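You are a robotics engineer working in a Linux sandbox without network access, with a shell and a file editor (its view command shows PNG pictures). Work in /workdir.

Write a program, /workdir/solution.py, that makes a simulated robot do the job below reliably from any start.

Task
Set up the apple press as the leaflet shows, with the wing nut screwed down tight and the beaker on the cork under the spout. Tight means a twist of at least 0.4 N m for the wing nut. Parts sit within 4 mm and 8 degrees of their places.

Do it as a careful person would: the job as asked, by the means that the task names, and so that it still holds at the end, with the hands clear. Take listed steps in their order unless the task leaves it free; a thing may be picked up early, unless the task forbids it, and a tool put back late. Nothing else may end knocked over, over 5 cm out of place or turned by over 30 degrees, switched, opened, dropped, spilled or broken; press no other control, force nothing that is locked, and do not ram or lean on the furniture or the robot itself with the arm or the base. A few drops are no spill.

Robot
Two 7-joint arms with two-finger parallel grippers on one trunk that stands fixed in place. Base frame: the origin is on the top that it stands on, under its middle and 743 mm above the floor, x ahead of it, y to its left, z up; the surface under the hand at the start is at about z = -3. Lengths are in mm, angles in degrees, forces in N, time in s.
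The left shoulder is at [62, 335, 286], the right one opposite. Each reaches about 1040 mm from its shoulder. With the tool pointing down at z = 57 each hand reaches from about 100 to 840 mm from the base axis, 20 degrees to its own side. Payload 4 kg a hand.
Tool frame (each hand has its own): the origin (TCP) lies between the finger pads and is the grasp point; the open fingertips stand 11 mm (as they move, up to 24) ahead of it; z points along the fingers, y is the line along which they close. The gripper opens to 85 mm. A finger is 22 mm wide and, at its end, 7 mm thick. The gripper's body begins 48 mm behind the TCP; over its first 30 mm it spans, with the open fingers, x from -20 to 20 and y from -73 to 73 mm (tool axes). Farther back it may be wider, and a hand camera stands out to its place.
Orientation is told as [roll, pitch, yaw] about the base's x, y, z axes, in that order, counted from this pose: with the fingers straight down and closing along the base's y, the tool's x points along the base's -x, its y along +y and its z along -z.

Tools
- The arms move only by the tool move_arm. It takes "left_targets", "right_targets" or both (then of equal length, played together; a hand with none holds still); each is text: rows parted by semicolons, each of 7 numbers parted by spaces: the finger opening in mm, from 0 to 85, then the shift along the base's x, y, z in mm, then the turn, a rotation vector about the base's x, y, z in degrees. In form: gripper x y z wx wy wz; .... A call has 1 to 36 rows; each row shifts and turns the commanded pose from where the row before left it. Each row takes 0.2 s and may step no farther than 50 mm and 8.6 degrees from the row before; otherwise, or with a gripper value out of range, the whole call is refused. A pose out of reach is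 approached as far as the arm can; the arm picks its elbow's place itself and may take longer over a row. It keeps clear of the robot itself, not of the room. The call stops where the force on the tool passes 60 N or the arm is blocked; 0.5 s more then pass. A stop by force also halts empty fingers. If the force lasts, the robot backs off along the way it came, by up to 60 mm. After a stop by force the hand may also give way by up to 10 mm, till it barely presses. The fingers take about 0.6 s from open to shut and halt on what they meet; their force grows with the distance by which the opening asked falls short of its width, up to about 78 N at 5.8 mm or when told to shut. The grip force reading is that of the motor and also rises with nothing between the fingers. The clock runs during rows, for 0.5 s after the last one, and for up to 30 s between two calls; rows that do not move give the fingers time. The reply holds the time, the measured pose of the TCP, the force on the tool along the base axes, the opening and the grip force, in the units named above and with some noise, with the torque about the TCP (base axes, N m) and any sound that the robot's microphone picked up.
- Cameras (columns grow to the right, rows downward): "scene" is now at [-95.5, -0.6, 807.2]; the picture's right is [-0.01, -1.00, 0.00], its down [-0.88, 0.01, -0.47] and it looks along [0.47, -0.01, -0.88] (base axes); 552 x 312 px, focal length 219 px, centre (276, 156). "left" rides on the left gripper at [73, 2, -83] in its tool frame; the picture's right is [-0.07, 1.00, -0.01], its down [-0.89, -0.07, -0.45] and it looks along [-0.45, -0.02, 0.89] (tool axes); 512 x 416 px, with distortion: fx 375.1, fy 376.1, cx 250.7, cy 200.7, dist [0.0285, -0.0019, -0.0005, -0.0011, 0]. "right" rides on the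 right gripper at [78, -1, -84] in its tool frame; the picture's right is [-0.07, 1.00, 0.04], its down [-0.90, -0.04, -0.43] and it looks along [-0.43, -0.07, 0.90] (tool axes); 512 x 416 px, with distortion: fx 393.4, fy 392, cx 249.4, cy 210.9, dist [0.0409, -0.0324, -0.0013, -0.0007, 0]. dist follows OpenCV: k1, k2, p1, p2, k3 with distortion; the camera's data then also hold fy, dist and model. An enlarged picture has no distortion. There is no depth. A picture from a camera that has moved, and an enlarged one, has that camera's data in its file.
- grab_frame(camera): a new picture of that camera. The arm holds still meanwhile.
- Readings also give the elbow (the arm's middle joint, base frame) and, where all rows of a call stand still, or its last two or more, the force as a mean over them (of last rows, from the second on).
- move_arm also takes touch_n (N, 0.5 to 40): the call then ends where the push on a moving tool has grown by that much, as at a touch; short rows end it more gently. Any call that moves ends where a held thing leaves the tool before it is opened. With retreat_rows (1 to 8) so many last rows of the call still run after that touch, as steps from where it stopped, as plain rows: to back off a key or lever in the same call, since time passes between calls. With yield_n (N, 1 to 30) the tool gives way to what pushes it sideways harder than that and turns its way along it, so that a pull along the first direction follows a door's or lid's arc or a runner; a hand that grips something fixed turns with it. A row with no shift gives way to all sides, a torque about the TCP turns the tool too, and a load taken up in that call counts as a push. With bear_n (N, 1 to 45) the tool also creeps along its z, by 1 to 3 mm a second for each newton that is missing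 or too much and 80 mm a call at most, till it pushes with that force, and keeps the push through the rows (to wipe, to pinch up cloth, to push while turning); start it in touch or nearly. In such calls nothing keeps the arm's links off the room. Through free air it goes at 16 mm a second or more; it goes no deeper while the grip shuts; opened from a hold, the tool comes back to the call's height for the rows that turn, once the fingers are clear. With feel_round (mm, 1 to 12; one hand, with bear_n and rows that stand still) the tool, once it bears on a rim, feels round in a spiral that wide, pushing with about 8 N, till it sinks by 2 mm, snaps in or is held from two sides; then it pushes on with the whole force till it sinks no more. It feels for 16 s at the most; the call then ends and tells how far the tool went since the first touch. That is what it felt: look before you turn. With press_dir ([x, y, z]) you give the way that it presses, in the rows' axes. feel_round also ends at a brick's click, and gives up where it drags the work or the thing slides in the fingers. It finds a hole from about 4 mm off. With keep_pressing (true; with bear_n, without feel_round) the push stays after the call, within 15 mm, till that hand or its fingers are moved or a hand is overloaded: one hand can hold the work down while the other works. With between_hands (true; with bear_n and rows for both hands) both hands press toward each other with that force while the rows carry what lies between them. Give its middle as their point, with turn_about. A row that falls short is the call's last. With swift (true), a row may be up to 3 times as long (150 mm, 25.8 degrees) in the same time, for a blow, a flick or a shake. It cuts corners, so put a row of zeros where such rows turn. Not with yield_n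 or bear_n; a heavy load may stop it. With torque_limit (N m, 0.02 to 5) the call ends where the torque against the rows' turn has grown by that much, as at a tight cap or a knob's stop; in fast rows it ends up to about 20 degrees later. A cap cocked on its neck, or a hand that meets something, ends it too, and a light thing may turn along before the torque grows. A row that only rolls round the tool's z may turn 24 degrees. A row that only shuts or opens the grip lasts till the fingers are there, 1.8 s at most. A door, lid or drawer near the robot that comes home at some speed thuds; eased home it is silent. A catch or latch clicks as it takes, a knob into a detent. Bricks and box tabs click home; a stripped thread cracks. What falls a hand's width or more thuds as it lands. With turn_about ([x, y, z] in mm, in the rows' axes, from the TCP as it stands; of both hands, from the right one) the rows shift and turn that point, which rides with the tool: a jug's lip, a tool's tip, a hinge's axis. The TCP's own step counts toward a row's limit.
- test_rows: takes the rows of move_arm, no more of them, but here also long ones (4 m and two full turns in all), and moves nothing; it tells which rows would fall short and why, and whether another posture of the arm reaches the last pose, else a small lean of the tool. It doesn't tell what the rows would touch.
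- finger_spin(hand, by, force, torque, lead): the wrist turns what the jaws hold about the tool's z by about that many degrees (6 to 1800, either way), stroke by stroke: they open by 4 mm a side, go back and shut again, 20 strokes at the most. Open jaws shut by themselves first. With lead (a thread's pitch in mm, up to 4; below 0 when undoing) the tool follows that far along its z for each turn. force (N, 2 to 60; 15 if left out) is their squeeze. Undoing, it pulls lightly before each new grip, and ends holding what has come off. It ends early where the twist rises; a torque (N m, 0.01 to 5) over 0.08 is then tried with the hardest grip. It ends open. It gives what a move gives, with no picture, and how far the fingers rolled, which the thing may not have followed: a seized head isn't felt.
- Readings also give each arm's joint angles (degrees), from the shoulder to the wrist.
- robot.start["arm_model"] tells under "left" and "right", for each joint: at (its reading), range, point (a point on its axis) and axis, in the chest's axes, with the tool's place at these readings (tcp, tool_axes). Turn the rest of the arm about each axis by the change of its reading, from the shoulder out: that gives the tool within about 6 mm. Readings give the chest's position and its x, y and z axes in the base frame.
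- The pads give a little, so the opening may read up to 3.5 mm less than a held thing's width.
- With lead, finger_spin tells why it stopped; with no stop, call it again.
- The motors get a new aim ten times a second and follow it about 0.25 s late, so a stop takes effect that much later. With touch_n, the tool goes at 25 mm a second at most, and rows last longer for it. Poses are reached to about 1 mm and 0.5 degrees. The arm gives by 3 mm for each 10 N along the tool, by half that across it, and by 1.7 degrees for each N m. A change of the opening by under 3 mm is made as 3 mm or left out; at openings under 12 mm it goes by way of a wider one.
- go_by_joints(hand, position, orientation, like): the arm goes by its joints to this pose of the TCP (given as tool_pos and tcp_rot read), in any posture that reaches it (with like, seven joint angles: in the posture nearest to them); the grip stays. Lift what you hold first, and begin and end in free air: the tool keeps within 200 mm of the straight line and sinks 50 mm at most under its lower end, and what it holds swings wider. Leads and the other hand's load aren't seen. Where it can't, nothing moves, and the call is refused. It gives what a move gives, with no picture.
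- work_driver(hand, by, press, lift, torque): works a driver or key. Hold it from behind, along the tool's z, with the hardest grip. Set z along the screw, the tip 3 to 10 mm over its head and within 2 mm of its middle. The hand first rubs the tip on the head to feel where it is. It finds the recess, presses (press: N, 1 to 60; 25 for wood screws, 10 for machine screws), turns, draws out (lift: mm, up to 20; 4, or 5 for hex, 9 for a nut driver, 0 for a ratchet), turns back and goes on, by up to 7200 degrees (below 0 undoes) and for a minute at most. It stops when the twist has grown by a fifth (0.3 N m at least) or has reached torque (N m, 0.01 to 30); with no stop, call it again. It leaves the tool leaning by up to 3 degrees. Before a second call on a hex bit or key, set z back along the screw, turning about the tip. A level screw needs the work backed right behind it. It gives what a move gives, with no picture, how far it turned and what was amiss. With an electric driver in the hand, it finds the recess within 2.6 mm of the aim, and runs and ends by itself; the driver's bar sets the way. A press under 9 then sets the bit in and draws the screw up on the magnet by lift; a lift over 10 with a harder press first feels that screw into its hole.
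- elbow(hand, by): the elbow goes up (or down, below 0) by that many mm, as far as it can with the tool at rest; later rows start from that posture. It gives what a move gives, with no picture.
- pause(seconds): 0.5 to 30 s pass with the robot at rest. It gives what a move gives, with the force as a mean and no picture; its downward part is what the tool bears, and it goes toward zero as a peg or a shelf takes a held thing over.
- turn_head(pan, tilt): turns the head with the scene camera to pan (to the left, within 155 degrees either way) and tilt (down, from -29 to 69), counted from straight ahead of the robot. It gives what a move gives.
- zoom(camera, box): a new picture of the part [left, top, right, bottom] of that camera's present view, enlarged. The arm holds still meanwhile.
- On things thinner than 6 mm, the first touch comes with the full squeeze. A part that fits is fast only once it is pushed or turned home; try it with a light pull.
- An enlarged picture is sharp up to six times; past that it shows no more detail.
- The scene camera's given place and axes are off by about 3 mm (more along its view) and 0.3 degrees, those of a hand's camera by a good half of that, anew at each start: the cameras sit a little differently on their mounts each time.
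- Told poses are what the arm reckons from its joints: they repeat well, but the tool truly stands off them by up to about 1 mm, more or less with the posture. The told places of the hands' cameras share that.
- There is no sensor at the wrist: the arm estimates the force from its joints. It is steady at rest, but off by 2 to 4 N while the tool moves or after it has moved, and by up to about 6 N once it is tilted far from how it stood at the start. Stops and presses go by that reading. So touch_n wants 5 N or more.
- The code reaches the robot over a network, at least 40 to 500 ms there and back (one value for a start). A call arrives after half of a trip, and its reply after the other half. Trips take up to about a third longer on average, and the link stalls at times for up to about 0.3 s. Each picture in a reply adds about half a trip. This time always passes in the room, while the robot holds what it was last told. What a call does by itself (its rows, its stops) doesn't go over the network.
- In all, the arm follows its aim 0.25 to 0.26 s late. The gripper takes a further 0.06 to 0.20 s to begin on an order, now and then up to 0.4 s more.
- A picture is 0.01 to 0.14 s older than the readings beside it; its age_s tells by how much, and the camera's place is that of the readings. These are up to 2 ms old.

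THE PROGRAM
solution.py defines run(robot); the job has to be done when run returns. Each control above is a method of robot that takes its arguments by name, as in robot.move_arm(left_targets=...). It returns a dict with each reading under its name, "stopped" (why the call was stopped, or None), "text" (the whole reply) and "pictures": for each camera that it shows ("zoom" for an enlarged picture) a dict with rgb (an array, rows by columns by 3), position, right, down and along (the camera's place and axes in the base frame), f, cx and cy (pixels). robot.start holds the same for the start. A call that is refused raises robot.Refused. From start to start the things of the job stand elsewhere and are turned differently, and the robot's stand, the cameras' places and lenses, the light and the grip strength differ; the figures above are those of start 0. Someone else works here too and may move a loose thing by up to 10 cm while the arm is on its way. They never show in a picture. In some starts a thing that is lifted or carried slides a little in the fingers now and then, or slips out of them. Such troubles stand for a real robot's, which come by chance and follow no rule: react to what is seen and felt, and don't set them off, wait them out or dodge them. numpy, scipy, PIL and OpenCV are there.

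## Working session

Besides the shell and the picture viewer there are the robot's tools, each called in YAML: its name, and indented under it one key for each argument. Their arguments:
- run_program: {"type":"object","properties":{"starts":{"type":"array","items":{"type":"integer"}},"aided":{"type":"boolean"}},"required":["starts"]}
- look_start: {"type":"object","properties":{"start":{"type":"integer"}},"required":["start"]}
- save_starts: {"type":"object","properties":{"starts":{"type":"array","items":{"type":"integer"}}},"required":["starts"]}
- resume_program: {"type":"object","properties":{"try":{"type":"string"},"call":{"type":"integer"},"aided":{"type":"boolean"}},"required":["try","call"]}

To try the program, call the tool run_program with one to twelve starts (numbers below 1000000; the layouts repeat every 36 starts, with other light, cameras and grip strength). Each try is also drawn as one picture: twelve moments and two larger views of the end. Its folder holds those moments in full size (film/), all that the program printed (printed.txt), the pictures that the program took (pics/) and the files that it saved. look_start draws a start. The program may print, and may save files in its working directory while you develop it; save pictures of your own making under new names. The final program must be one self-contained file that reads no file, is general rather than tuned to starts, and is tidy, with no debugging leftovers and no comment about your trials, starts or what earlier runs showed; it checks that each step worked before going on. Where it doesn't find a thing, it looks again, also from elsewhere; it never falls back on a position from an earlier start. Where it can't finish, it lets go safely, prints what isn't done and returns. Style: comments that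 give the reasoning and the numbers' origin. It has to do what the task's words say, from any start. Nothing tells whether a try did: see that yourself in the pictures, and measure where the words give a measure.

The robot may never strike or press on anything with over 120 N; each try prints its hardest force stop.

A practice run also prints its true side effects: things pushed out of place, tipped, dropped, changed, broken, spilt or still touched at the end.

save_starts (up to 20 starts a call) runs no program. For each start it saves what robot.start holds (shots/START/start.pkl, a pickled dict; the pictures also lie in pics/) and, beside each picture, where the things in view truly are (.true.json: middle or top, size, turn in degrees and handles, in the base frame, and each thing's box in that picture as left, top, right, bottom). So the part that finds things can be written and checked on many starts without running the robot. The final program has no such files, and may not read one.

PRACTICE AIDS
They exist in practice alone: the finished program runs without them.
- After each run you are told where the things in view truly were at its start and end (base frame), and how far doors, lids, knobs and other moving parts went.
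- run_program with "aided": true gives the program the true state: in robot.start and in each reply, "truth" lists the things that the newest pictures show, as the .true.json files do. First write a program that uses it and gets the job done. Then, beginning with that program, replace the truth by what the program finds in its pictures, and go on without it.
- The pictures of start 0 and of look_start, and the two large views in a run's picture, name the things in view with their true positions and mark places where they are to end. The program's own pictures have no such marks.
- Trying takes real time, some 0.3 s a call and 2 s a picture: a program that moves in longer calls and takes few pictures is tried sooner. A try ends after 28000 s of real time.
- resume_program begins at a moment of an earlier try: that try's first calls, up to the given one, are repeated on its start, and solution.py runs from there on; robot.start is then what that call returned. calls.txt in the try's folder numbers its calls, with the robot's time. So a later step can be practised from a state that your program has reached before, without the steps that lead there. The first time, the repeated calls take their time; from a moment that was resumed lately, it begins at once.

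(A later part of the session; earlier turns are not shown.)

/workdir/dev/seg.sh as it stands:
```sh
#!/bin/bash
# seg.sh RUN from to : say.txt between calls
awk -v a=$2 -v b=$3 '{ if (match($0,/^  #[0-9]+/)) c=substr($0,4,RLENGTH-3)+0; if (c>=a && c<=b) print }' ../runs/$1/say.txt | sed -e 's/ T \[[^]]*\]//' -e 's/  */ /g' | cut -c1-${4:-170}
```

```bash
cd /workdir/dev; cat src/35_find.py src/55_grasp.py
```

```text
# --------------------------------------------------------------------------------------
# Finding parts: the picture is redrawn as a map of the table, rims and patches of colour
# in the map suggest parts, and each suggestion has to pass a fit of all its edges.
# --------------------------------------------------------------------------------------

MAP_PITCH = 2.0
# The radius and height of each round part's plainest rim; the basket's is the hole in the pulp.
RIMS = {"drain board": (67, 6), "basket": (15.5, 54), "pressure plate": (39, 4), "beaker": (27, 51)}
# Each part's shade, its lightness counted from the bench's, and the spread from light to light.
SHADES = {"drain board": ((-0.65, 0.60, 0.43), (0.30, 0.13, 0.25)),
          "half-moon": ((-0.75, 0.62, 0.42), (0.34, 0.17, 0.25)),
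          "basket": ((-0.25, 0.33, 0.60), (0.30, 0.13, 0.25)),
          "block": ((-1.15, 0.38, 0.31), (0.35, 0.14, 0.25)),
          "pressure plate": ((-0.95, -0.32, 0.32), (0.35, 0.15, 0.25)),
          "wing nut": ((-0.80, 1.05, 0.19), (0.40, 0.26, 0.30)),
          "beaker": ((-0.15, 0.10, 0.20), (0.30, 0.08, 0.12))}


def shade_of(colours):
    """Log lightness, log red over green, and log green over blue."""
    red, green, blue = np.moveaxis(colours, -1, 0)
    return np.dstack([(red + green + blue) / 3, red - green, green - blue])


def shades(view, points):
    return shade_of(view.sample(view.project(points)))


def oddness(kind, shade, wood):
    """By how many spreads a shade differs from that of this kind of part."""
    mean, spread = SHADES[kind]
    return norm((shade - wood * [1, 0, 0] - mean) / spread)


def contrast(a, b):
    """How far two shades are apart; red against green is what shadows change least."""
    return norm((a - b) * [1, 3, 1])


def mean_under(values, seen, mask):
    """The mean of a map's seen values under a sliding mask; it fades where little is seen."""
    total, weight = (signal.fftconvolve(a, b[::-1, ::-1], "same")
                     for a, b in ((values * seen, mask), (seen, np.abs(mask))))
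    return total.real / np.maximum(weight, 0.6 * np.abs(mask).sum())


def suggestions(view, table, part, screens):
    """Poses on the table (a grid of points) at which the view may show this part."""
    radius, height = ((0, part.centre[2]) if part.has_heading
                      else np.multiply(RIMS[part.kind], part.scale))
    points = table + height * UP
    seen, shade = view.sees_map(points, screens), shades(view, points)
    window = grid((-80, 81), (-80, 81), MAP_PITCH)
    if radius:
        # Squared as complex numbers, the steps across a rim agree whichever side is lighter.
        dx, dy = np.gradient(shade, axis=(0, 1))
        steps = np.sum((dx + 1j * dy) ** 2, axis=-1)
        ring = (np.exp(-2j * np.arctan2(window[..., 1], window[..., 0]))
                * (np.abs(norm(window) - radius) < 1.5 * MAP_PITCH))
        yaws, scores = [0], [mean_under(steps / (np.abs(steps) + CLEAR_STEP ** 2), seen, ring)]
    else:
        yaws, scores = range(0, 360 if part.kind == "half-moon" else 180, 15), []
        # The wood's shade is the median over 200 mm, as the arms cast wide shadows.
        wood = np.where(seen[..., None], shade, np.median(shade[seen], axis=0))[::8, ::8]
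        wood = cv2.resize(ndimage.median_filter(wood, (13, 13, 1)), seen.shape[::-1])
        like = np.clip((contrast(shade, wood) - 0.2) / 0.6, 0, 1)
        for yaw in yaws:
            out = np.min([part.at(turn(z=yaw) @ part.pose).distance(window + share * height * UP)
                          for share in (0.6, 1, 1.4)], axis=0)
            scores.append(mean_under(like, seen, 1.0 * (out < 0))
                          - mean_under(like, seen, 1.0 * (np.abs(out - 9) < 5)))
    scores = np.array(scores)
    best = scores.max(axis=0)
    peaks = np.argwhere((best == ndimage.maximum_filter(best, 15)) & (best > 0.25))
    peaks = sorted(map(tuple, peaks), key=lambda at: -best[at])[:3 if radius else 7]
    heading = np.degrees(np.arctan2(*(table[1, 0] - table[0, 0])[1::-1]))
    yaws = heading + np.array(yaws)[scores.argmax(axis=0)]
    return [(best[at], shift(*table[at]) @ turn(z=yaws[at]) @ part.pose) for at in peaks]


def settle(views, part, screens, reach, height=1e-3):
    """Fits a resting part that may be off by `reach` sideways and by `height` up or down."""
    spin = 1.3 * reach if part.has_heading else 1e-3
    model = upright(part)
    result = fit(views, [(model, screens)], (reach, reach, height, spin))
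    return model(result.x, None), result


def stands_out(view, part, screens):
    """How cleanly a part's outline parts its shade from the wood's, and how like that shade is."""
    points = grid((-120, 120), (-120, 120), MAP_PITCH) + part.foot - 0.5 * UP
    seen, shade = view.sees_map(points, screens), shades(view, points)
    covered = part.hides(points.reshape(-1, 3), view.eye).reshape(seen.shape)
    away = ndimage.distance_transform_edt(~covered) * MAP_PITCH
    inside, outside = covered & seen, (away > 2) & (away < 9) & seen
    if inside.sum() <= 0.3 * covered.sum() or outside.sum() < 50:
        return 0.0, 0.0
    own, wood = (np.median(shade[mask & seen], axis=0) for mask in (covered, ~covered & (away < 60)))
    nearer = contrast(shade, own) < contrast(shade, wood)
    odd = oddness(part.kind, own, wood)
    return nearer[inside].mean() - nearer[outside].mean(), 1 / (1 + (odd / 3) ** 4)


def overlap(part, other):
    """Whether two things would take up the same piece of the table."""
    points = grid((-70, 70), (-70, 70), 4).reshape(-1, 3) + part.foot + 2 * UP
    points = points[part.distance(points) < 3]
    return np.sum(other.distance(points) < 1) > 0.3 * len(points)


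def bench_map(press, pitch, margin=25):
    """A grid of points on the bench's top."""
    return apply(press.pose, grid(*np.c_[BENCH.low + margin, BENCH.high - margin][:2], pitch))


def find_parts(views, press, samples, screens, least):
    """The parts that lie on the bench as these samples lie over the origin, the surest first."""
    found, bench = [], bench_map(press, MAP_PITCH)
    for view in views:
        seen = view.sees_map(bench, screens)
        if seen.sum() < 2000:
            continue
        table = bench[ndimage.find_objects(ndimage.maximum_filter(seen, 41).astype(int))[0]]
        for sample in samples:
            for score, pose in suggestions(view, table, sample, screens):
                part, result = settle([view], sample.at(pose), screens, 2 + 2 * sample.has_heading)
                clean, like = stands_out(view, part, screens)
                found.append((result.support * np.sqrt(result.share) * like
                              * (score if part.kind == "basket" else clean), part))
    parts = []
    for merit, part in sorted(found, key=SCORE, reverse=True):
        if merit > least and not any(overlap(part, other) or overlap(other, part)
                                     for other in [*parts, *screens]):
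            parts.append(part)
    return parts


def find_leaflet(view, press):
    """The leaflet behind the press, by the foot of its sheet: paper is bluer than wood."""
    points = bench_map(press, 4)
    seen = view.sees_map(points, [press])
    if not seen.any():
        return None
    blue = view.sample(view.project(points)) @ [-1, 0, 1.3]
    paper = np.clip((blue - np.percentile(blue[seen], 40) - 0.2) / 0.08, -1, 1)
    behind = apply(inverse(press.pose), points)[..., 1] > 100
    guesses = []
    for yaw, scale in itertools.product(range(-21, 22, 3), (0.94, 1.0, 1.06)):
        x, y, _ = np.moveaxis(apply(turn(z=-yaw), grid((-300, 301), (-160, 161), 4)), -1, 0)
        beyond = np.abs(x) - SHEET.high[0] * scale
        # Paper along the foot, none in front of it and none to its sides.
        score = behind * sum(weight * mean_under(paper, seen, 1.0 * mask) for weight, mask in (
            (0.5, (beyond < 0) & (y > 0) & (y < 20)), (-0.3, (beyond < 0) & (y < 0) & (y > -20)),
            (-0.2, (np.abs(beyond - 20) < 15) & (y > 0) & (y < 24))))
        pose = shift(*points.reshape(-1, 3)[score.argmax()]) @ turn(z=yaw_of(press.pose) + yaw)
        guesses.append((score.max(), Thing("leaflet", pose @ turn(x=-SHEET_LEAN), scale, [SHEET])))
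    score, sheet = max(guesses, key=SCORE)
    result = fit([view], [(sized(sheet), [press])], (8, 4, 1.5, 3))
    sheet = sized(sheet)(result.x, view)
    sure = score > 0.55 and result.support > 0.65 and result.share > 0.55
    return Thing("leaflet", sheet.pose, sheet.scale, [EASEL]) if sure else None


# --------------------------------------------------------------------------------------
# Grasps, and the straight lines on which a part is taken up and put down.
# --------------------------------------------------------------------------------------

RELEASE = 5.0   # the fingers let go by so much more than the part's width
BASKET_ROLL = 16

Grasp = collections.namedtuple("Grasp", "pose hold width wide cost")
Line = collections.namedtuple("Line", "arm grasp poses postures cost")


def pinch(x, y, z, lean, width, end=1):
    """The tool pose that closes along y, with the pads' lowest corner at (end * x, y, z).

    The hand leans toward that end. A lean above 0 has the camera on the low side.
    """
    angle = np.radians(abs(lean))
    return (shift(end * (x - PAD_HALF * np.cos(angle)), y, z + PAD_HALF * np.sin(angle))
            @ turn(z=90 - 90 * end) @ turn(y=abs(lean)) @ DOWN @ turn(z=180 * (lean > 0))
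            @ shift(z=-fingertip(width)))


def grasps(part, any_hold=False):
    """Tool poses in the part's frame, the best first.

    The spindle comes up through the middle of the press, so the hand leans away from it, the
    more the lower the part goes. Else an upright hand is better: its camera looks down.
    With any_hold there are also grasps that only serve to bring a part out of a corner.
    """
    s, steep = part.scale, (8, -8, 25, -25, 40, -40, -55)
    # The middle and the width of what is pinched, then rows of x, z and leans for pinch().
    y, width, good, others = {
        "drain board": (0, 28 * s, [(2, 8 * s + 1.5, (38, 45, -56))], [(8, 10 * s, steep)]),
        "basket": (0, 6 * s, [(2, -9 * s - 2, (28, 40, -55))], [(6, -9 * s - 2, steep)]),
        "half-moon": (24 * s, 20 * s, [(30 * s, 10 * s + 2, (-25, 12, -12, 25, -40, 40)),
                                       (33, 16 * s + 1, (8, -8, 20, -20))],
                      [(x, 10 * s + 2, steep) for x in (36, 5, -15)]),
        "block": (0, 20 * s, [(33, 6 * s, (-8, 8, -25, 25, -40, 40))],
                  [(x, 13 * s, steep) for x in (41, 5, -20)]),
        "pressure plate": (0, 32 * s, [(PAD_HALF, 6 * s + 2, (0,)), (4, 6 * s + 2, steep[2:])], []),
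        "wing nut": (0, 26 * s, [(PAD_HALF, 4, (0,))], [(5, 4, steep)]),
        "beaker": (0, 56 * s, [(8, 24 * s, (22, 35, 42, 48, -40, -48, -55))], [(8, 24 * s, (0,))]),
    }[part.kind]
    holds = [(pinch(x, y, z, lean, width, end), width)
             for x, z, leans in good + others * any_hold for lean in leans
             for end in ((1, -1) if part.kind in ("basket", "half-moon") else (1,))]
    if part.kind == "wing nut" and any_hold:
        holds += [(pinch(x, 0, 13 * s, lean, 9 * s), 9 * s) for x in (40, -18) for lean in steep]
    if part.kind == "basket":
        # Its weight, 58 mm beside the wall, pries weak fingers open. With the hand rolled
        # outward, the outer finger bears lower on the wall and has half as much lever again.
        holds = [(shift(0, 58 * s, 63 * s) @ turn(x=-BASKET_ROLL) @ pose, 12.5 * s)
                 for pose, _ in holds]
    found = [Grasp(pose, inverse(pose), width, min(width + spare, MAX_OPENING),
                   3 * k / len(holds) + cost)
             for spare, cost in ((22, 0), (10, 3)) for k, (pose, width) in enumerate(holds)]
    if part.kind == "basket" and any_hold:
        # Away from the spindle, one finger can go deep into the hole that is meant for it.
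        pose = pinch(PAD_HALF, 35.5 * s, 30 * s, 0, 51 * s)
        found = [Grasp(pose, inverse(pose), 51 * s, 51 * s + 9, -10)
                 for pose in (pose, pose @ turn(z=180))] + found
    if part.kind == "block" and any_hold:
        # A block that lies athwart is met askew; the fingers turn it as they close.
        found += [Grasp(turn(z=skew) @ pose, inverse(pose), width, MAX_OPENING, 6)
                  for skew in (47, -47)
                  for pose in (pinch(14, 0, 7, lean, width) for lean in (8, -40, -55, -62))]
    return found


def back_grasps(part):
    """Grasps for a part that has fallen on another face; they leave room for a proper one."""
    s, found = part.scale, []
    # As it lies on that face: the middle and the width of what is pinched, then x and z.
    rows = {"half-moon": {OVER: (0, 52, 13, 13 * s), SIDE: (7, 9.6, 24, 40 * s)},
            "block": {SIDE: (0, 20, 48 * s, 6), OVER: (0, 20, 46 * s, 5), END: (0, 20, 11, 64 * s)},
            "pressure plate": {OVER: (0, 78, 9, 12 * s)},
            "wing nut": {SIDE: (-2.4, 18.3, 48 * s, 7 * s), OVER: (0, 8.8, 48 * s, 6)},
            "beaker": {OVER: (0, 56, 9, 36 * s), END: (0, 56, 26 * s, 20 * s)}}
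    for face, (y, width, x, z) in rows.get(part.kind, {}).items():
        lying = faces(part)[1 + FACES[part.kind].index(face)]
        for spare, lean, end in itertools.product((22, 10), (0, -20, 20, -40), (1, -1)):
            pose = inverse(lying) @ pinch(x, y * s, z, lean, width * s, end)
            found.append(Grasp(pose, inverse(pose), width * s, min(width * s + spare, MAX_OPENING),
                               abs(lean) / 30 + 3 * (spare < 20)))
    return sorted(found, key=lambda grasp: grasp.cost)


class Planner(Room):
    """Chooses the hand, the grasp and the postures for a part."""

    def free_air(self, pose, direction, least, held=None, bends=()):
        """The nearest pose in that direction from which the arm may swing.

        Beside a post or the leaflet the direction may bend sideways by one of `bends`.
        """
        balls = np.vstack([HAND_BALLS, held.balls]) if held else HAND_BALLS
        aside = np.array([np.zeros(3), *(bend * turn(z=yaw)[:3, 0]
                                         for bend in bends for yaw in range(0, 360, 45))])
        moves = (direction + aside)[:, None] * np.arange(15, 400, 15)[:, None]
        centres = apply(pose, balls[:, :3]) + moves[:, :, None]
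        balls = np.concatenate([centres, 0 * centres[..., :1] + balls[:, 3:]], axis=-1)
        gaps = np.minimum(self.room_gaps(balls), ball_gaps(balls, self.posts)).min(axis=-1)
        # A way on which the gap narrows again leads past something.
        narrows = np.maximum(np.minimum(gaps[:, :-1], SWING_GAP) - gaps[:, 1:], 0).cumsum(axis=1)
        moves, short = moves[:, 1:], np.maximum(SWING_GAP + 5 - gaps[:, 1:], 0)
        cost = (norm(moves) + 1e4 * (norm(moves) < least) + 150 * norm(aside)[:, None]
                + 50 * short + 10 * narrows)
        return stepped(pose, moves.reshape(-1, 3)[cost.argmin()])

    def pick_line(self, part, pose):
        """In along the fingers, where the camera keeps the part in view, and up."""
        bends = (0.45, 0.9) * int(part.foot[2] < self.table + 30)
        hover = self.free_air(pose, -pose[:3, 2], 89, bends=bends)
        lifted = self.free_air(pose, UP, 70, part.at(inverse(pose) @ part.pose), bends)
        return [hover, between(hover, pose, 0.5), pose, between(pose, lifted, 0.5), lifted]

    def stroke(self, pose):
        """Half a turn clockwise from this pose, and up."""
        turned = [stepped(pose, 0, -yaw * UP) for yaw in range(36, 181, 36)]
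        return [*turned, self.free_air(turned[-1], UP, 89)]

    def place_line(self, held, seat):
        """Straight down, and out along the fingers; the beaker slides in under the spout."""
        pose = near = seat @ inverse(held.pose)
        local = apply(inverse(self.press.frame), seat[:3, 3])
        if held.kind == "beaker" and norm(local[:2] - [CORK_X, 0]) < 10:
            near = stepped(pose, 30 * self.press.pose[:3, 0] + 3 * UP)
        over = (SPINDLE_TOP - local[2]) * self.press.scale if norm(local[:2]) < 60 else 0
        hover = self.free_air(near, UP, over + 50, held)
        away = self.free_air(pose, -pose[:3, 2], 89)
        if near is pose:
            near = between(hover, pose, 0.5)
        if held.kind == "wing nut" and over:   # its wings must point where a stroke can begin
            return [hover, near, pose, *self.stroke(pose)]
        return [hover, near, pose, between(pose, away, 0.5), away]

    def cheapest(self, arm, grasp, lines, courses, gap_of, haste):
        """The best course, with a cost for the way to it and for a tight fit of the hand."""
        best, gap_of = None, functools.lru_cache(maxsize=None)(gap_of)
        costs = [each.cost + haste * norm(each.postures[0] - arm.posture)
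                 + self.setbacks * self.random.random() for each in courses]
        for cost, course in sorted(zip(costs, courses), key=SCORE):
            if best and cost + 0.3 > best.cost:
                break
            gap = gap_of(course.index)
            cost += 4 * (1 - min(gap, 1)) ** 2
            if gap > 0 and (not best or cost < best.cost):
                best = Line(arm, grasp, lines[course.index], course.postures, cost)
        return best

    def picking(self, arm, part, grasp):
        hands = {k: arm.hand(pose @ grasp.pose, grasp.wide)
                 for k, pose in enumerate(twins(part.kind, part.pose))}
        if len(hands) < 3:   # a quick test spares most of the search
            hands = {k: hand for k, hand in hands.items() if self.hand_gap(hand, part) > 1}
        lines = [self.pick_line(part.at(hand.pose @ inverse(grasp.pose)), hand.pose)
                 for hand in hands.values() if hand.points[:, 2].min() > self.table + 2.5]

        def gap_of(index):
            hover, _, pose, _, lifted = lines[index]
            hands = [arm.hand(between(pose, hover, t), grasp.wide) for t in (0, 0.25, 0.6)]
            hands += [arm.hand(between(pose, lifted, t), grasp.width) for t in (0.25, 0.6)]
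            return (min(self.hand_gap(hand, part) for hand in hands) - 1) / 12

        courses = self.courses(arm, lines, last=part.at(grasp.hold), without=part)
        return self.cheapest(arm, grasp, lines, courses, gap_of, 0.004)

    def placing(self, arm, held, grasp, seats, haste=0.0, slack=0.0):
        lines = [self.place_line(held, pose) for seat in seats
                 for pose in twins(held.kind, seat, held.kind == "wing nut")]

        def gap_of(index):
            _, near, pose, *onward = lines[index]
            hands = [arm.hand(each, grasp.width + RELEASE)
                     for each in (pose, between(pose, onward[0], 0.5), *onward[1:-1])]
            hands += [arm.hand(between(pose, near, t), grasp.width) for t in (0.4, 1)]
            return (min(self.hand_gap(hand) for hand in hands) + slack) / 3

        courses = self.courses(arm, lines, first=held)
        return self.cheapest(arm, grasp, lines, courses, gap_of, haste)

    def choose(self, part, seats, any_hold=False):
        """The best line, if any, to pick the part up so that it can go to one of the seats."""
        best = None
        arms = sorted(self.arms, key=lambda arm: abs(norm(part.centre - arm.chain.foot) - 450))
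        for grasp, arm in itertools.product(grasps(part, any_hold), arms):
            if best and best.cost < grasp.cost + 1.5:
                break
            pick = self.picking(arm, part, grasp)
            place = pick and self.placing(arm, part.at(grasp.hold), grasp, seats)
            if place:
                cost = pick.cost + place.cost + grasp.cost + self.setbacks * self.random.random()
                if not best or cost < best.cost:
                    best = pick._replace(cost=cost)
        return [best] if best else []

    def carrying(self, part, seat):
        """For each arm, lines that take the basket to its seat without a swing or a turn."""
        found = {arm: [] for arm in self.arms}
        for grasp in grasps(part)[:6]:
            lines = []
            for start in twins(part.kind, part.pose):
                pose = start @ grasp.pose
                over, *down = self.place_line(part.at(grasp.hold),
                                              stepped(start, (seat - start)[:3, 3]))
                lifted = stepped(pose, (over - pose)[2, 3] * UP)
                lines.append([*self.pick_line(part.at(start), pose)[:3], between(pose, lifted, 0.5),
                              *(between(lifted, over, k / 4) for k in range(5)), *down])
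            for arm in self.arms:
                courses = sorted(self.courses(arm, lines, without=part), key=lambda each: -each.cost)
                found[arm] += [Line(arm, grasp, lines[k], course.postures, course.cost + grasp.cost)
                               for k, course in {each.index: each for each in courses}.items()]
        return found.values()

    def pair(self, part, seats):
        """Two lines on which the hands carry the basket together, by opposite sides.

        One hand can hold it by the rim, but loses it as soon as it slides a little.
        """
        def side(line):
            return yaw_of(line.poses[2] @ line.grasp.hold)

        def free(line):
            arm, (hover, _, pose, *onward) = line.arm, line.poses
            hands = [arm.hand(between(pose, hover, t), line.grasp.wide) for t in (0, 0.25, 0.6)]
            hands += [arm.hand(each, line.grasp.width + RELEASE) for each in onward]
            gaps = self.gaps(arm, line.postures[4:9], part.at(line.grasp.hold), without=part)
            return gaps.min() > SWING_GAP and min(self.hand_gap(each, part) for each in hands) > 1

        sides = self.carrying(part, seats[0])
        pairs = [(a, b) for a, b in itertools.product(*sides) if abs(wrap(side(a) - side(b))) > 150]
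        pairs.sort(key=lambda lines: sum(line.cost for line in lines)
                   + self.setbacks * self.random.random())
        verdicts = {}
        for lines in pairs:
            a, b = (line.arm.balls(line.postures) for line in lines)
            if min(ball_gaps(a[:, WRIST], b).min(), ball_gaps(b[:, WRIST], a).min(),
                   ball_gaps(a, b)[[0, -1]].min(), ball_gaps(a, b).min() + SWING_GAP) > SWING_GAP:
                verdicts.update({id(line): free(line) for line in lines if id(line) not in verdicts})
                if all(verdicts[id(line)] for line in lines):
                    return lines
        return []

    def free_spots(self, count=4):
        """Places on the table, round the press and in easy reach, with the most room."""
        spots = apply(self.press.pose, grid((-420, 421), (-240, 241), 20).reshape(-1, 3))
        room = np.min([thing.distance(spots + 15 * UP) for thing in self.things], axis=0)
        reach = np.array([norm(spots - arm.chain.foot) for arm in self.arms])
        merit = (np.minimum(np.minimum(room, reach.min(axis=0) - 100), 150)
                 - 0.3 * np.maximum(np.abs(reach - 470).min(axis=0) - 80, 0))
        found = []
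        for _ in range(count):
            found.append(shift(*spots[merit.argmax()]))
            merit[norm(spots - found[-1][:3, 3]) < 150] = -np.inf
        return found

    def relay(self, part, seats, plan):
        """A line to a free spot from which there is such a plan for the part, and that spot."""
        for spot in self.free_spots(6):
            for yaw in (0,) if part.kind in ROUND else (0, 90):
                if plan(part.at(spot @ turn(z=yaw)), seats):
                    lines = self.choose(part, [spot @ turn(z=yaw)], any_hold=True)
                    if lines:
                        return lines, spot @ turn(z=yaw)
        return [], None

    def showing(self, giver, held, tool):
        """Random poses in which to hold a part out to the other hand, which comes as `tool`.

        Both hands point down as far as they can, and toward each other; there is bare bench
        below, in case the part falls.
        """
        across = np.sign(self.other(giver).chain.foot[1]) * np.array([0, 0.5, 0])
        turns = Rotation.random(1500, self.random)
        merit = turns.apply(UP) @ (across - UP) - turns.apply(tool[:3, 2]) @ (across + UP)
        spots = bench_map(self.press, 20, 120).reshape(-1, 3)
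        spots = spots[(norm(spots - [450, 0, 0]) < 300) & (self.press.distance(spots) > 70)]
        return [centred(held, turn(*spin) @ held.pose,
                        self.random.choice(spots) + self.random.uniform(150, 450) * UP).pose
                @ inverse(held.pose)
                for spin in turns.as_rotvec(degrees=True)[np.argsort(-merit)[:80]]]

    def meeting(self, giver, held, hold, seats):
        """Lines on which one hand holds a part out, and the other takes it fit for a seat."""
        taker, offers = self.other(giver), []
        for grasp, pose in itertools.product(grasps(held), twins(held.kind, held.pose)):
            gap = min(taker.hand(pose @ grasp.pose @ shift(z=-a), grasp.wide).gap_to(
                      giver.hand(shift(z=-b), hold.width + RELEASE))
                      for a, b in ((0, 0), (40, 0), (0, 40)))
            if gap > 4:
                offers.append((grasp.cost / 2 + 30 / gap + self.setbacks * self.random.random(),
                               grasp, pose @ grasp.pose))
        for _, grasp, tool in sorted(offers, key=SCORE)[:8]:
            if not self.placing(taker, held.at(grasp.hold), grasp, seats):
                continue
            poses, back = self.showing(giver, held, tool), shift(z=-100)
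            gives = [[pose, pose, pose @ back] for pose in poses]
            takes = [[pose @ tool @ back, pose @ tool, pose @ tool] for pose in poses]
            pairs = [(Line(giver, hold, gives[a.index], a.postures, a.cost),
                      Line(taker, grasp, takes[b.index], b.postures, b.cost))
                     for a, b in itertools.product(self.courses(giver, gives, first=held),
                                                   self.courses(taker, takes))
                     if a.index == b.index]
            for lines in sorted(pairs, key=lambda pair: sum(
                    line.cost + line.poses[1][2, 3] / 300
                    + 0.004 * norm(line.postures[0] - line.arm.posture) for line in pair)):
                a, b = (line.arm.balls(line.postures).reshape(3, -1, 4) for line in lines)
                if min(ball_gaps(a[:, :LINKS], b).min(), ball_gaps(b[:, :LINKS], a).min()) > 40:
                    return lines
        return None

    def passing(self, part, seats):
        """A line to pick up a part from another face so that the other hand can take it over."""
        picks = []
        for hold, arm in itertools.product(back_grasps(part), self.arms):
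            if len(picks) < 6:
                picks += filter(None, [self.picking(arm, part, hold)])
        picks.sort(key=lambda pick: pick.cost + pick.grasp.cost
                   + self.setbacks * self.random.random())
        for places, pick in itertools.product((seats, self.free_spots()), picks):
            if self.meeting(pick.arm, part.at(pick.grasp.hold), pick.grasp, places):
                return [pick], places
        return [], None

    def screwing(self, nut):
        """The best line for a stroke: down round the nut's hub, half a turn, and up."""
        grasp = grasps(nut)[0]
        poses = [pose @ grasp.pose for pose in twins(nut.kind, nut.pose)]
        lines = [[*self.pick_line(nut, pose)[:3], *self.stroke(pose)] for pose in poses]
        found = []
        for arm in self.arms:
            def gap_of(index):
                return min(self.hand_gap(arm.hand(pose, grasp.wide), nut) for pose in lines[index])

            courses = self.courses(arm, lines, without=nut)
            found.append(self.cheapest(arm, grasp, lines, courses, gap_of, 0.01))
        if not any(found):
            raise Trouble("no hand has room to turn the wing nut")
        return min(filter(None, found), key=lambda line: line.cost)
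```

```bash
cd /workdir/dev; cat ed.py; cat sm.py; cat fault.py pf.py; cat lib.py; cat v1.py; cat res.sh; cat spy.py
```

```text
def sub(f,a,b,n=1):
    p='/workdir/dev/src/'+f if '/' not in f else f
    s=open(p).read(); assert s.count(a)>=1,('missing',f,a); assert n==0 or s.count(a)==n,('count',s.count(a),a)
    open(p,'w').write(s.replace(a,b))
def cut(f,a,b,new):
    p='/workdir/dev/src/'+f if '/' not in f else f
    s=open(p).read(); assert s.count(a)==1,(s.count(a),a); i=s.index(a); j=s.index(b,i+1) if b else len(s)
    open(p,'w').write(s[:i]+new+s[j:])
# summary of runs: troubles, slides, end errors (aided)
import sys,glob,pickle,re,numpy as np
np.set_printoptions(suppress=True,precision=1,linewidth=170)
for d in sorted(glob.glob('/workdir/runs/%s_*'%sys.argv[1]),key=lambda d:int(d.split('start')[1])):
    try: T=open(d+'/say.txt').read().split('\n')
    except OSError: print(d,'no say'); continue
    L=pickle.load(open(d+'/log.pkl','rb')); out=[]; call=0; kind=''; first=0
    grip=max(max(c[2].get('left_grip_force',0),c[2].get('right_grip_force',0)) for c in L['calls'])
    for l in T:
        m=re.match(r'  #(\d+)',l)
        if m: call=m[1]
        if l.startswith('>take'): kind=l[6:9]; first=1
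        if l.startswith('!!') or 'Error' in l or 'REFUSED' in l and 0: out.append('\n   %s %s'%(call,l.replace('!! Trying again, as ','').replace('; the commanded pose is now the measured one','')[:130]))
        if l.startswith('>hold'):
            x=np.array(re.search(r'x \[(.*?)\]',l)[1].split(),float)
            if np.linalg.norm(x[:3])>3 or np.linalg.norm(x[3:])>6: out.append('slide@%s %s %.0fmm/%.0fd%s'%(call,kind,np.linalg.norm(x[:3]),np.linalg.norm(x[3:]),'L'*first))
            first=0
    end=[c[2]['time'] for c in L['calls'] if 'time' in c[2]][-1]
    print(d.split('_')[1],'DONE' if '>DONE' in T else 'FAILED','calls',len(L['calls']),'t %.0f'%end,'grip %.0f'%grip,[l[1:14] for l in T if l.startswith('>tight')],' '.join(out[:14]),'...%d'%len(out) if len(out)>14 else '')
# development only: lets go of parts on purpose, to practise the recovery
FR=[None]; DROPPED=collections.Counter(); _bring=Job.bring
def bring(J,arm,seats):
    if FR[0] is None: FR[0]=np.random.default_rng(int(abs(J.press.pose[0,3])*100))
    R=FR[0]; kind=arm.held.kind; key=(kind,len(J.fitted))
    if len(arm.team)>1 or kind in('basket','drain board') or DROPPED[key] or norm((seats[0]-J.press.pose)[:2,3])>130: return _bring(J,arm,seats)
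    DROPPED[key]+=1; u=R.random()
    if u>(P_FAULT if kind!='block' else P_FAULT/2): return _bring(J,arm,seats)
    if R.random()<P_PRESS:
        st=_bring(J,arm,seats); back=arm.aim
        if R.random()<.5 or kind=='beaker': arm.move(stepped(arm.aim,[*R.normal(0,25,2),0],[0,0,R.normal(0,25)])); back=arm.aim
        else: arm.move(stepped(arm.aim,-R.uniform(0,.8)*((arm.aim@arm.held.pose)[2,3]-st[2,3])*UP),pace=5,touch_n=8)
        say('!! FAULT over press',kind,((arm.aim@arm.held.pose)-st)[:3,3])
    else:
        back=arm.aim; best=[]
        for _ in range(60):
            e=stepped(back,R.uniform(0,40)*UP)@turn(y=R.uniform(-110,110))@turn(x=R.uniform(-70,70))
            q=arm.posture; ok=True
            for t in np.linspace(.1,1,10):
                q,g=arm.chain.solve(q,between(back,e,t),margin=8); ok&=g[0] and J.gaps(arm,q,arm.held,True).min()>5
                if not ok: break
            if ok: best.append((tilt_of(e@arm.held.pose),e))
        if best: arm.move(max(best,key=lambda b:b[0])[1])
        say('!! FAULT tilted',kind,round(tilt_of(arm.pose@arm.held.pose)))
    arm.grip(85); arm.grip(0); J.gone.append(arm.held.at(arm.pose@arm.held.pose)); arm.held=None; arm.move(back)
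    raise Trouble('fault')
Job.bring=bring
P_FAULT,P_PRESS=0.55,1.0; PATIENCE=6
import glob,pickle,os,sys,time
for _f in sorted(glob.glob('/workdir/dev/src/[0-9]*.py')): exec(compile(open(_f).read(),_f,'exec'))
from mont import mont
from truth import truth
np.set_printoptions(suppress=True,precision=2,linewidth=170)
def canvas(v,k=1):
    a=v.rgb.astype(float); im=(255*np.clip(a/np.percentile(a,99.7),0,1)**.75).astype(np.uint8)
    return cv2.resize(im,None,fx=k,fy=k,interpolation=cv2.INTER_CUBIC) if k!=1 else im.copy()
def draw(im,v,t,col=(0,255,255),screens=()):
    k=im.shape[1]/v.size[0]; P=apply(t.frame,t.edges(v.eye)[:,:3]); P=P[v.sees(P,screens)]
    for u in ((v.project(P)+.5)*k).astype(int): im[u[1]:u[1]+1+(k>1.2),u[0]:u[0]+1+(k>1.2)]=col
    return im
def shot(s): return pickle.load(open(f'/workdir/shots/{s}/start.pkl','rb'))
def allballs(st,r=None):
    r=r or st; B=[MAST]
    for h in ('left','right'):
        c=Chain(st,h); B+=[c.balls(r[h+'_joint angles'])[0],column(c.foot,c.points[0],50)]
    return np.vstack(B)
SHOTS=sorted(map(int,os.listdir('/workdir/shots')))
exec(open('/workdir/dev/aid.py').read())
def toolof(r,c):
    T=shift(*r[c+'_tool_pos']); T[:3,:3]=Rotation.from_euler('xyz',r[c+'_tcp_rot'],degrees=True).as_matrix(); return T@DOWN
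def load(n): return pickle.load(open(glob.glob(f'/workdir/runs/{n}/log.pkl')[0],'rb'))
def mk(t): return t and Thing(*t)
def vw(p,error=None):
    return View(p['camera'],p['pic'],p['error'] if error is None else error,p['balls'],[TRUNK] if p['tool'] is None else [gripper(round(p['width'])).at(p['tool'])])
from lib import *
def show(items,out='v.png',cols=3,h=300):
    ims=[]; C={}
    for r,k in items:
        if r not in C: C[r]=load(r)
        im=canvas(vw(C[r]['pics'][k])); f=min(h/im.shape[0],h*1.3/im.shape[1]); ims.append(cv2.resize(im,None,fx=f,fy=f,interpolation=cv2.INTER_AREA))
    mont(ims,out,cols)
if __name__=='__main__':
    it=[]
    for a in sys.argv[1:]:
        if '_' in a: r=a
        else: it.append((r,int(a)))
    show(it)
#!/bin/bash
# res.sh RUN CALL STEPS [python line]
python3 mkstate.py $1 $2; sed -e "s/STEPS/$3/" -e "s/GONE/${4:-pass}/" x7.py > x7b.py; ./build.sh aid.py spy.py dbg.py st.py x7b.py

import pickle,time,traceback
np.set_printoptions(suppress=True,precision=1,linewidth=170)
LOG={'pics':[],'calls':[]}; OUT=[]
def say(*a): OUT.append(' '.join(str(x) for x in a))
def dump():
    pickle.dump(LOG,open('log.pkl','wb')); open('say.txt','w').write('\n'.join(OUT)+'\n')
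def tk(t): return t and (t.kind,t.pose.copy(),t.scale)
class Spy:
    def __init__(s,r): s.r=r; s.start=r.start; s.Refused=r.Refused; s.truth=r.start.get('truth'); LOG['start']=r.start
    def __getattr__(s,n):
        def f(**k):
            try: o=getattr(s.r,n)(**k)
            except s.r.Refused as e: say('  REFUSED',n,e,np.array(k.get('like',0))); raise
            if o.get('pictures'): s.truth=o.get('truth'); s.pic=o['pictures']
            LOG['calls'].append((n,k,{a:b for a,b in o.items() if a!='pictures'}))
            if n in('move_arm','go_by_joints','finger_spin'):
                h=k.get('hand') or ('left' if 'left_targets' in k else 'right'); g=lambda x:np.array(o[h+'_'+x])
                st=(o['stopped'] or '').replace("; the commanded pose now lies on the row's line, as far along as the tool got",'').replace('the force on the tool changed by as much as was asked','touch')
                say('  #%d t%.0f'%(len(LOG['calls']),o['time']),n[:2],h[0],g('tool_pos'),'F',g('ft_force'),'T',list(map(float,g('wrist_torque'))),'w',g('gripper_width'),g('grip_force'),st)
            return o
        return f
_look=Eyes.look
def look(self,arm=None,points=None):
    v=_look(self,arm,points)
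    LOG['pics'].append(dict(tag=traceback.extract_stack()[-2].name,call=len(LOG['calls']),camera=v.camera,pic=self.robot.pic['zoom'],error=v.eye-self.robot.pic['zoom']['position'],balls=v.balls,tool=v.tool,width=arm and arm.width,held=arm and tk(arm.held),truth=self.robot.truth,press=tk(self.press),loose=[tk(t) for t in self.loose],fitted=[tk(t) for t in self.fitted]))
    say('  pic',len(LOG['pics'])-1,v.camera,LOG['pics'][-1]['tag']); return v
Eyes.look=look
def resumed(robot):
    st=robot.start=dict(robot.start); st['pictures']={c:robot.grab_frame(camera=c)['pictures'][c] for c in ('left','right','scene')}
    return robot
def rel(a,b): m,w=step_between(a,b); return np.r_[m,w]
```

```bash
cd /workdir/dev; cat src/45_motion.py src/40_arm.py; ./seg.sh 033_start28 0 45 170
```

```text
# --------------------------------------------------------------------------------------
# Driving an arm.
# --------------------------------------------------------------------------------------

MAX_ROWS, MAX_TURN, MAX_OPENING = 36, 8.0, 85.0   # move_arm's limits, the turn rounded down
TOUCH = 8.0   # N; twice what the force reading is off by while the tool moves


class Trouble(Exception):
    """A step has not gone as planned; the job looks again and makes a new plan."""


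class Arm:
    """One arm: its readings, the pose it was last told to take (aim), and what it holds."""

    def __init__(self, robot, readings, side):
        self.robot, self.readings, self.side = robot, readings, side
        self.chain = Chain(robot.start, side)
        self.lens = View(side, readings["pictures"][side])
        self.mount = inverse(self.pose) @ self.lens.pose
        self.camera_error = np.zeros(3)   # tool axes
        self.aim, self.opening = self.pose, MAX_OPENING
        self.held = self.grasp = None     # a thing, with its pose in the tool frame
        self.way_out = []                 # poses that lead back to free air
        self.team = [self]                # with the other arm while that shares the load

    def read(self, name):
        return np.array(self.readings[f"{self.side}_{name}"], float)

    @property
    def pose(self):
        pose = shift(*self.read("tool_pos"))
        pose[:3, :3] = Rotation.from_euler("xyz", self.read("tcp_rot"), degrees=True).as_matrix()
        return pose @ DOWN

    @property
    def posture(self):
        return self.read("joint angles")

    @property
    def width(self):
        return float(self.read("gripper_width"))

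    @property
    def post(self):
        """Balls round the part of the arm that never moves away: foot to shoulder."""
        shoulder = self.chain.points[1]
        return np.vstack([column(self.chain.foot, shoulder, 52), [*shoulder, 62]])

    @property
    def body(self):
        """Balls round the arm as it stands."""
        return self.balls(self.posture, self.held)[0]

    def balls(self, postures, held=None):
        carried = np.vstack([HAND_BALLS, held.balls]) if held else HAND_BALLS
        return self.chain.balls(postures, carried)

    def hand(self, pose, opening):
        return gripper(round(opening), tuple(self.mount[:3, 3].round())).at(pose)

    def call(self, tool, **arguments):
        reply = getattr(self.robot, tool)(**arguments)
        self.readings.update(reply)
        return reply["stopped"]

    def rows(self, poses):
        """The rows that lead through the poses, as text, and the line that they give.

        The robot rounds each row to 0.1, so each one makes up for the rounding before it.
        """
        rows, trail = [], [self.aim]
        for pose in poses:
            move, spin = np.round(step_between(trail[-1], pose), 1)
            rows.append(" ".join(f"{value:.1f}" for value in (self.opening, *move, *spin)))
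            for _ in range(40):
                trail.append(stepped(trail[-1], move / 40, spin / 40))
        return "; ".join(rows), np.array(trail)

    def play(self, poses, **limits):
        """Runs a row to each pose; tells whether one of the limits ended the rows."""
        for first in range(0, len(poses), MAX_ROWS):
            motion = np.array(poses[first:first + MAX_ROWS]) @ inverse(self.aim)
            texts, trails = zip(*(arm.rows(motion @ arm.aim) for arm in self.team))
            targets = {f"{arm.side}_targets": text for arm, text in zip(self.team, texts)}
            stopped = self.call("move_arm", **targets, **limits)
            far, short = "out of reach" in self.readings["text"], 0
            for arm, trail in zip(self.team, trails):
                # After a stop the robot's aim lies on the rows' line, as far as the tool got.
                miss = np.square((trail - arm.pose) * [100, 100, 100, 1]).sum(axis=(1, 2))
                arm.aim = trail[miss.argmin() if stopped else -1]
                short = max(short, norm((arm.aim - arm.pose)[:3, 3]))
                if far or "now the measured one" in self.readings["text"]:
                    arm.aim = arm.pose
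            if far and short > 6:   # the job's loads alone bend the arm by about that much
                raise Trouble(f"the {self.side} arm cannot go that far")
            if stopped and (not limits or "left the tool" in stopped):
                raise Trouble(f"the {self.side} arm was stopped: {stopped}")
            if stopped:
                return True
        return False

    def move(self, *poses, pace=25, **limits):
        """Straight lines through the poses, at `pace` mm a row."""
        steps = []
        for a, b in zip([self.aim, *poses], poses):
            move, spin = step_between(a, b)
            count = int(max(norm(move) / pace, norm(spin) / MAX_TURN)) + 1
            steps += [between(a, b, (k + 1) / count) for k in range(count)]
        return self.play(steps, **limits)

    def grip(self, opening):
        for arm in self.team:
            arm.opening = min(opening, MAX_OPENING)
        self.play([self.aim] * 2)

    def back_out(self):
        """Leaves a narrow place by the way it came, without turning."""
        way, self.way_out = self.way_out, []
        if way:
            self.move(*(stepped(self.aim, (pose - self.aim)[:3, 3]) for pose in way), pace=12)

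    def swing(self, posture, splits=3):
        """Goes to a posture on the straight line between the joint angles."""
        pose = self.chain.forward(posture)[0][0]
        angles = Rotation.from_matrix((pose @ DOWN)[:3, :3]).as_euler("xyz", degrees=True)
        try:
            stopped = self.call("go_by_joints", hand=self.side, position=pose[:3, 3].tolist(),
                                orientation=angles.tolist(), like=posture.tolist())
            self.aim = self.pose if stopped else pose
        except self.robot.Refused:
            # It takes shorter swings more readily, and a very short one is a straight line.
            if splits:
                self.swing((self.posture + posture) / 2, splits - 1)
                return self.swing(posture, splits - 1)
            stopped = self.move(pose)
        if stopped:
            raise Trouble(f"the {self.side} arm did not get there: {stopped}")


# --------------------------------------------------------------------------------------
# The arms' kinematics. The robot does not keep its links off the room, so the program
# picks every posture itself and checks it first, with the arm as a string of balls.
# --------------------------------------------------------------------------------------

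DOWN = np.diag([-1.0, 1, -1, 1])   # the tool's axes at roll = pitch = yaw = 0
JOINT_MARGIN = 2.0                 # degrees kept from each joint's end

# Balls in the tool frame that enclose the fingers, gripper, camera and wrist housing.
HAND_BALLS = np.array([[0, -28, -2, 30], [0, 28, -2, 30], [0, -40, -62, 44], [0, 40, -62, 44],
                       [-10, 0, -115, 52], [80, 0, -98, 32], [55, -25, -153, 36],
                       [55, 25, -153, 36], [0, 0, -185, 43], [0, 0, -230, 43]], float)
# Balls on the links: from which joint to which, how far between them, how far along the
# first one's axis (the joints' housings stand out sideways), and the radius.
LINK_BALLS = np.array([[0, 1, 0.5, 0, 50], [1, 3, 0, -25, 52], [1, 3, 0, 25, 52]]
                      + [[1, 3, t, 0, r] for t, r in zip(np.arange(1, 8) / 8,
                                                         (66, 60, 52, 50, 52, 60, 66))]
                      + [[3, 5, 0, -25, 52], [3, 5, 0, 25, 52]]
                      + [[3, 5, t, 0, r] for t, r in zip(np.arange(1, 7) / 7,
                                                         (66, 60, 50, 44, 44, 52))]
                      + [[5, 6, 0, -20, 44], [5, 6, 0, 20, 44], [5, 6, 0.25, 0, 52]])
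SHOULDER, FOREARM = 3, 13   # so many balls stay at the shoulder; the first beyond the elbow
WRIST = np.r_[:len(LINK_BALLS), len(LINK_BALLS) + np.array([8, 9])]   # all up to the gripper


def column(bottom, top, radius):
    """Balls along a line."""
    count = int(norm(np.subtract(top, bottom)) / radius * 1.3) + 2
    return np.c_[np.linspace(bottom, top, count), np.full(count, radius)]


class Chain:
    """One arm's joints, from robot.start["arm_model"]; postures come in rows of seven."""

    def __init__(self, start, side):
        model = start["arm_model"][side]
        chest = shift(*start["chest position"])
        chest[:3, :3] = np.transpose(start["chest axes"])
        self.at, self.ends = np.array(model["at"]), np.transpose(model["range"])
        self.points = apply(chest, model["point"])
        self.axes = np.array(model["axis"]) @ chest[:3, :3].T
        self.axes /= norm(self.axes)[:, None]
        self.cross = np.array([np.cross(np.eye(3), axis) for axis in self.axes])
        self.tcp = apply(chest, model["tcp"])
        self.tool = Rotation.from_matrix(
            chest[:3, :3] @ np.transpose(model["tool_axes"])).as_matrix()
        self.foot = self.points[0] * [1, 1, 0]

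    def forward(self, postures):
        """The tool poses, and a point on and the direction of each joint's axis."""
        angles = np.radians(np.atleast_2d(postures) - self.at)[:, :, None, None]
        count = len(angles)
        turns = (np.eye(3) + np.sin(angles) * self.cross
                 + (1 - np.cos(angles)) * (self.cross @ self.cross))
        rotation, offset = np.tile(np.eye(3), (count, 1, 1)), np.zeros((count, 3))
        points, axes = np.empty((2, count, 7, 3))
        for j in range(7):
            points[:, j], axes[:, j] = rotation @ self.points[j] + offset, rotation @ self.axes[j]
            rotation = rotation @ turns[:, j]
            offset = points[:, j] - rotation @ self.points[j]
        poses = np.tile(np.eye(4), (count, 1, 1))
        poses[:, :3, :3], poses[:, :3, 3] = rotation @ self.tool, rotation @ self.tcp + offset
        return poses, points, axes

    def solve(self, seeds, poses, rounds=40, margin=JOINT_MARGIN):
        """Damped least squares from each seed; also which seeds arrived.

        It takes the least joint motion, as the arm itself does when it follows rows.
        """
        postures = np.array(np.atleast_2d(seeds), float)
        poses = np.broadcast_to(poses, (len(postures), 4, 4))
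        busy = np.arange(len(postures))
        for _ in range(rounds):
            tools, points, axes = self.forward(postures[busy])
            turns = poses[busy, :3, :3] @ tools[:, :3, :3].transpose(0, 2, 1)
            # 300 mm weigh as much as a radian.
            error = np.c_[(poses[busy, :3, 3] - tools[:, :3, 3]) / 300,
                          Rotation.from_matrix(turns).as_rotvec()]
            on = norm(error) > 5e-4
            busy, error = busy[on], error[on]
            if not len(busy):
                break
            slopes = np.dstack([np.cross(axes, tools[:, None, :3, 3] - points) / 300, axes])[on]
            damping = (1e-4 + 0.02 * norm(error))[:, None, None] * np.eye(6)
            step = (slopes @ np.linalg.solve(slopes.transpose(0, 2, 1) @ slopes + damping,
                                             error[..., None]))[..., 0]
            step /= np.maximum(1, 2 * np.abs(step).max(axis=1, keepdims=True))
            postures[busy] = np.clip(postures[busy] + np.degrees(step),
                                     self.ends[0] + margin, self.ends[1] - margin)
        return postures, ~np.isin(np.arange(len(postures)), busy)

    def balls(self, postures, carried=HAND_BALLS):
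        """The balls (posture, ball, 4) of the links and of what the tool carries."""
        tools, points, axes = self.forward(postures)
        a, b = LINK_BALLS[:, 0].astype(int), LINK_BALLS[:, 1].astype(int)
        links = (points[:, a] + LINK_BALLS[:, 2:3] * (points[:, b] - points[:, a])
                 + LINK_BALLS[:, 3:4] * axes[:, a])
        hand = carried[:, :3] @ tools[:, :3, :3].transpose(0, 2, 1) + tools[:, None, :3, 3]
        radii = np.r_[LINK_BALLS[:, 4], carried[:, 3]]
        return np.dstack([np.hstack([links, hand]), np.tile(radii, (len(tools), 1))])


# The trunk: a drum and a plate at the origin, and the head's mast, which leans back.
TRUNK = Thing("trunk", np.eye(4),
              solids=[Tube(0, 58, -10, 60), Box((-125, -35, 55), (70, 35, 102))])
MAST = column((-10, 0, 100), (-150, 0, 740), 32)
FOOT_PLATE = Box((-50, -50, -12), (50, 50, 4))   # under each arm
 #1 t2 mo l [358. 113.9 425.9] F [-0.1 0.1 -0.2] w 30.0 0.1 
 pic 0 left calibrate
 #3 t4 mo l [358. 113.9 425.8] F [0.1 0. 0.1] w 85.0 0.1 
 pic 1 left calibrate
 #5 t8 mo r [ 401.7 -223.8 387.3] F [0.2 0.1 0. ] w 30.0 0.1 
 pic 2 right calibrate
 #7 t10 mo r [ 401.6 -223.8 387.2] F [0.2 0.1 0.1] w 85.0 0.1 
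 pic 3 right calibrate
 pic 4 scene get_bearings
 pic 5 scene get_bearings
 pic 6 scene survey
 pic 7 scene survey
 pic 8 scene survey
 pic 9 scene survey
 #15 t19 go l [252. -0.3 329. ] F [1.1 0.4 1.6] w 85.0 0.0 
 pic 10 left views_round
 #17 t23 go r [ 361.4 -504.4 252.3] F [-0.7 0.6 1.2] w 85.0 0.1 
 #18 t28 go l [296.1 -87. 329.5] F [ 0.7 -0.5 1.1] w 85.0 0.2 
 pic 11 left views_round
 #20 t33 go l [382. -43.2 329.5] F [ 0.7 -1.8 1.5] w 85.0 0.0 
 pic 12 left views_round
 #22 t38 go l [ 312.4 -138. 139.8] F [ 1.1 -0.9 1.5] w 85.0 0.0 
 #23 t40 mo l [ 312.6 -138.1 140.2] F [ 1.4 -0.8 1.5] w 14.8 0.1 
 #24 t45 mo l [ 312.6 -137.4 46.5] F [ 0.1 -0.5 1. ] w 14.8 0.0 
 #25 t49 mo l [ 312.7 -138.2 32.8] F [ 0.1 -1.1 2.4] w 14.8 0.0 stopped in row 14 (left hand): touch
 #26 t52 mo l [ 312. -138.3 140.2] F [-0.4 -0.7 0.4] w 14.8 0.0 
>press [316.4 -10. -4.1] -91.7 0.946 true [0.949, -5.0] head [-2.2 -2.3 0. ] leaflet [ 570.6 -297.9] missing ['block', 'wing nut']
 pic 13 scene survey
 pic 14 scene survey
 pic 15 scene survey
 pic 16 scene survey
 #31 t67 go l [546. 340.9 352.1] F [ 1. -1.2 1.6] w 14.8 0.0 
 #32 t71 go r [ 332.2 -200.6 299.3] F [-0.2 1.7 0.9] w 85.0 0.0 
 pic 17 right search
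 #34 t78 go r [ 385.5 -788.7 258.4] F [-0.2 1.5 1. ] w 85.0 0.0 
 #35 t81 go l [ 173.2 -170.1 323.3] F [ 2. -0.4 1.4] w 14.8 0.1 
 pic 18 left search
 pic 19 scene survey
 pic 20 scene survey
 pic 21 scene survey
 pic 22 scene survey
 #41 t88 go l [423.1 45.9 301.6] F [ 0.3 -1.1 1.4] w 14.8 0.1 
 pic 23 left search
 #43 t100 go l [ 230.9 -332. 301.6] F [ 2.1 0.1 -0.1] w 14.8 0.1 
 pic 24 left search
>search ['block'] [('ha', 295, 222), ('ha', 184, 296), ('bl', 470, -248), ('pr', 457, 402), ('bl', 327, -319), ('dr', 506, 142), ('be', 446, -57), ('bl', 309, -407), ('ba
@ 44 ==== drain board
>search ['block'] [('ha', 295, 222), ('ha', 184, 296), ('bl', 470, -248), ('pr', 457, 402), ('bl', 327, -319), ('dr', 506, 142), ('be', 446, -57), ('bl', 309, -407), ('ba
 #45 t108 go l [532.7 211.2 113.4] F [2.5 0.3 1.3] w 14.8 0.4 
>take drain board [506.1 143. 6.3] left g0.0 c0.6 w26.5 lean 38
```

```bash
cd /workdir/dev; export OMP_NUM_THREADS=1 OPENBLAS_NUM_THREADS=1; grep -nE "pic .* (search|survey)|^>search|^!!|====" ../runs/033_start28/say.txt | cut -c1-120 | head -70; python3 v1.py 033_start28 4 18 24 17 19 20 21 22 23
```

```text
11:  pic 6 scene survey
12:  pic 7 scene survey
13:  pic 8 scene survey
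14:  pic 9 scene survey
28:  pic 13 scene survey
29:  pic 14 scene survey
30:  pic 15 scene survey
31:  pic 16 scene survey
34:  pic 17 right search
37:  pic 18 left search
38:  pic 19 scene survey
39:  pic 20 scene survey
40:  pic 21 scene survey
41:  pic 22 scene survey
43:  pic 23 left search
45:  pic 24 left search
46:>search ['block'] [('ha', 295, 222), ('ha', 184, 296), ('bl', 470, -248), ('pr', 457, 402), ('bl', 327, -319), ('dr',
47:@ 44 ==== drain board
48:>search ['block'] [('ha', 295, 222), ('ha', 184, 296), ('bl', 470, -248), ('pr', 457, 402), ('bl', 327, -319), ('dr',
76:@ 64 ==== basket
77:>search ['block'] [('ha', 295, 222), ('ha', 184, 296), ('bl', 470, -248), ('pr', 457, 402), ('bl', 327, -319), ('be',
127:@ 101 ==== half-moon
128:>search ['block'] [('ha', 295, 222), ('ha', 184, 296), ('bl', 470, -248), ('pr', 457, 402), ('bl', 327, -319), ('be'
161:@ 124 ==== half-moon
162:>search ['block'] [('ha', 184, 296), ('bl', 470, -248), ('pr', 457, 402), ('bl', 327, -319), ('be', 446, -57), ('bl'
193:@ 145 ==== block
194:  pic 51 scene survey
195:  pic 52 scene survey
196:  pic 53 scene survey
197:  pic 54 scene survey
199:  pic 55 right search
203:  pic 56 left search
204:>search [] [('bl', 470, -248), ('pr', 457, 402), ('bl', 327, -319), ('be', 446, -57), ('bl', 309, -407), ('wi', 448,
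221:!! Trying again, as the fingers missed the block.
235:@ 177 ==== block
236:  pic 62 scene survey
237:  pic 63 scene survey
238:  pic 64 scene survey
239:  pic 65 scene survey
242:  pic 66 right search
250:>search [] [('bl', 470, -248), ('pr', 457, 402), ('bl', 327, -319), ('be', 446, -57), ('bl', 309, -407), ('wi', 448,
266:!! Trying again, as the fingers missed the block.
279:@ 210 ==== block
280:  pic 75 scene survey
281:  pic 76 scene survey
282:  pic 77 scene survey
283:  pic 78 scene survey
285:  pic 79 left search
294:  pic 83 left search
295:  pic 84 scene survey
296:  pic 85 scene survey
297:  pic 86 scene survey
298:  pic 87 scene survey
303:  pic 88 right search
311:>search [] [('bl', 470, -248), ('pr', 457, 402), ('bl', 327, -319), ('be', 446, -57), ('bl', 309, -407), ('wi', 448,
343:@ 261 ==== block
344:>search [] [('pr', 457, 402), ('bl', 327, -319), ('be', 446, -57), ('bl', 309, -407), ('wi', 448, -371), ('bl', 229,
379:@ 286 ==== block
380:>search [] [('pr', 457, 402), ('be', 446, -57), ('bl', 309, -407), ('wi', 448, -371), ('bl', 229, 37)]
389:!! Trying again, as the block is not where it was.
401:@ 299 ==== block
402:  pic 109 scene survey
403:  pic 110 scene survey
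404:  pic 111 scene survey
405:  pic 112 scene survey
414:>search [] [('pr', 457, 402), ('be', 446, -57), ('wi', 448, -371), ('bl', 229, 37), ('bl', 281, -478)]
430:!! Trying again, as the right arm did not get there: stopped (right hand): the held thing left the tool; the command
444:@ 330 ==== block
445:  pic 122 scene survey
446:  pic 123 scene survey
```

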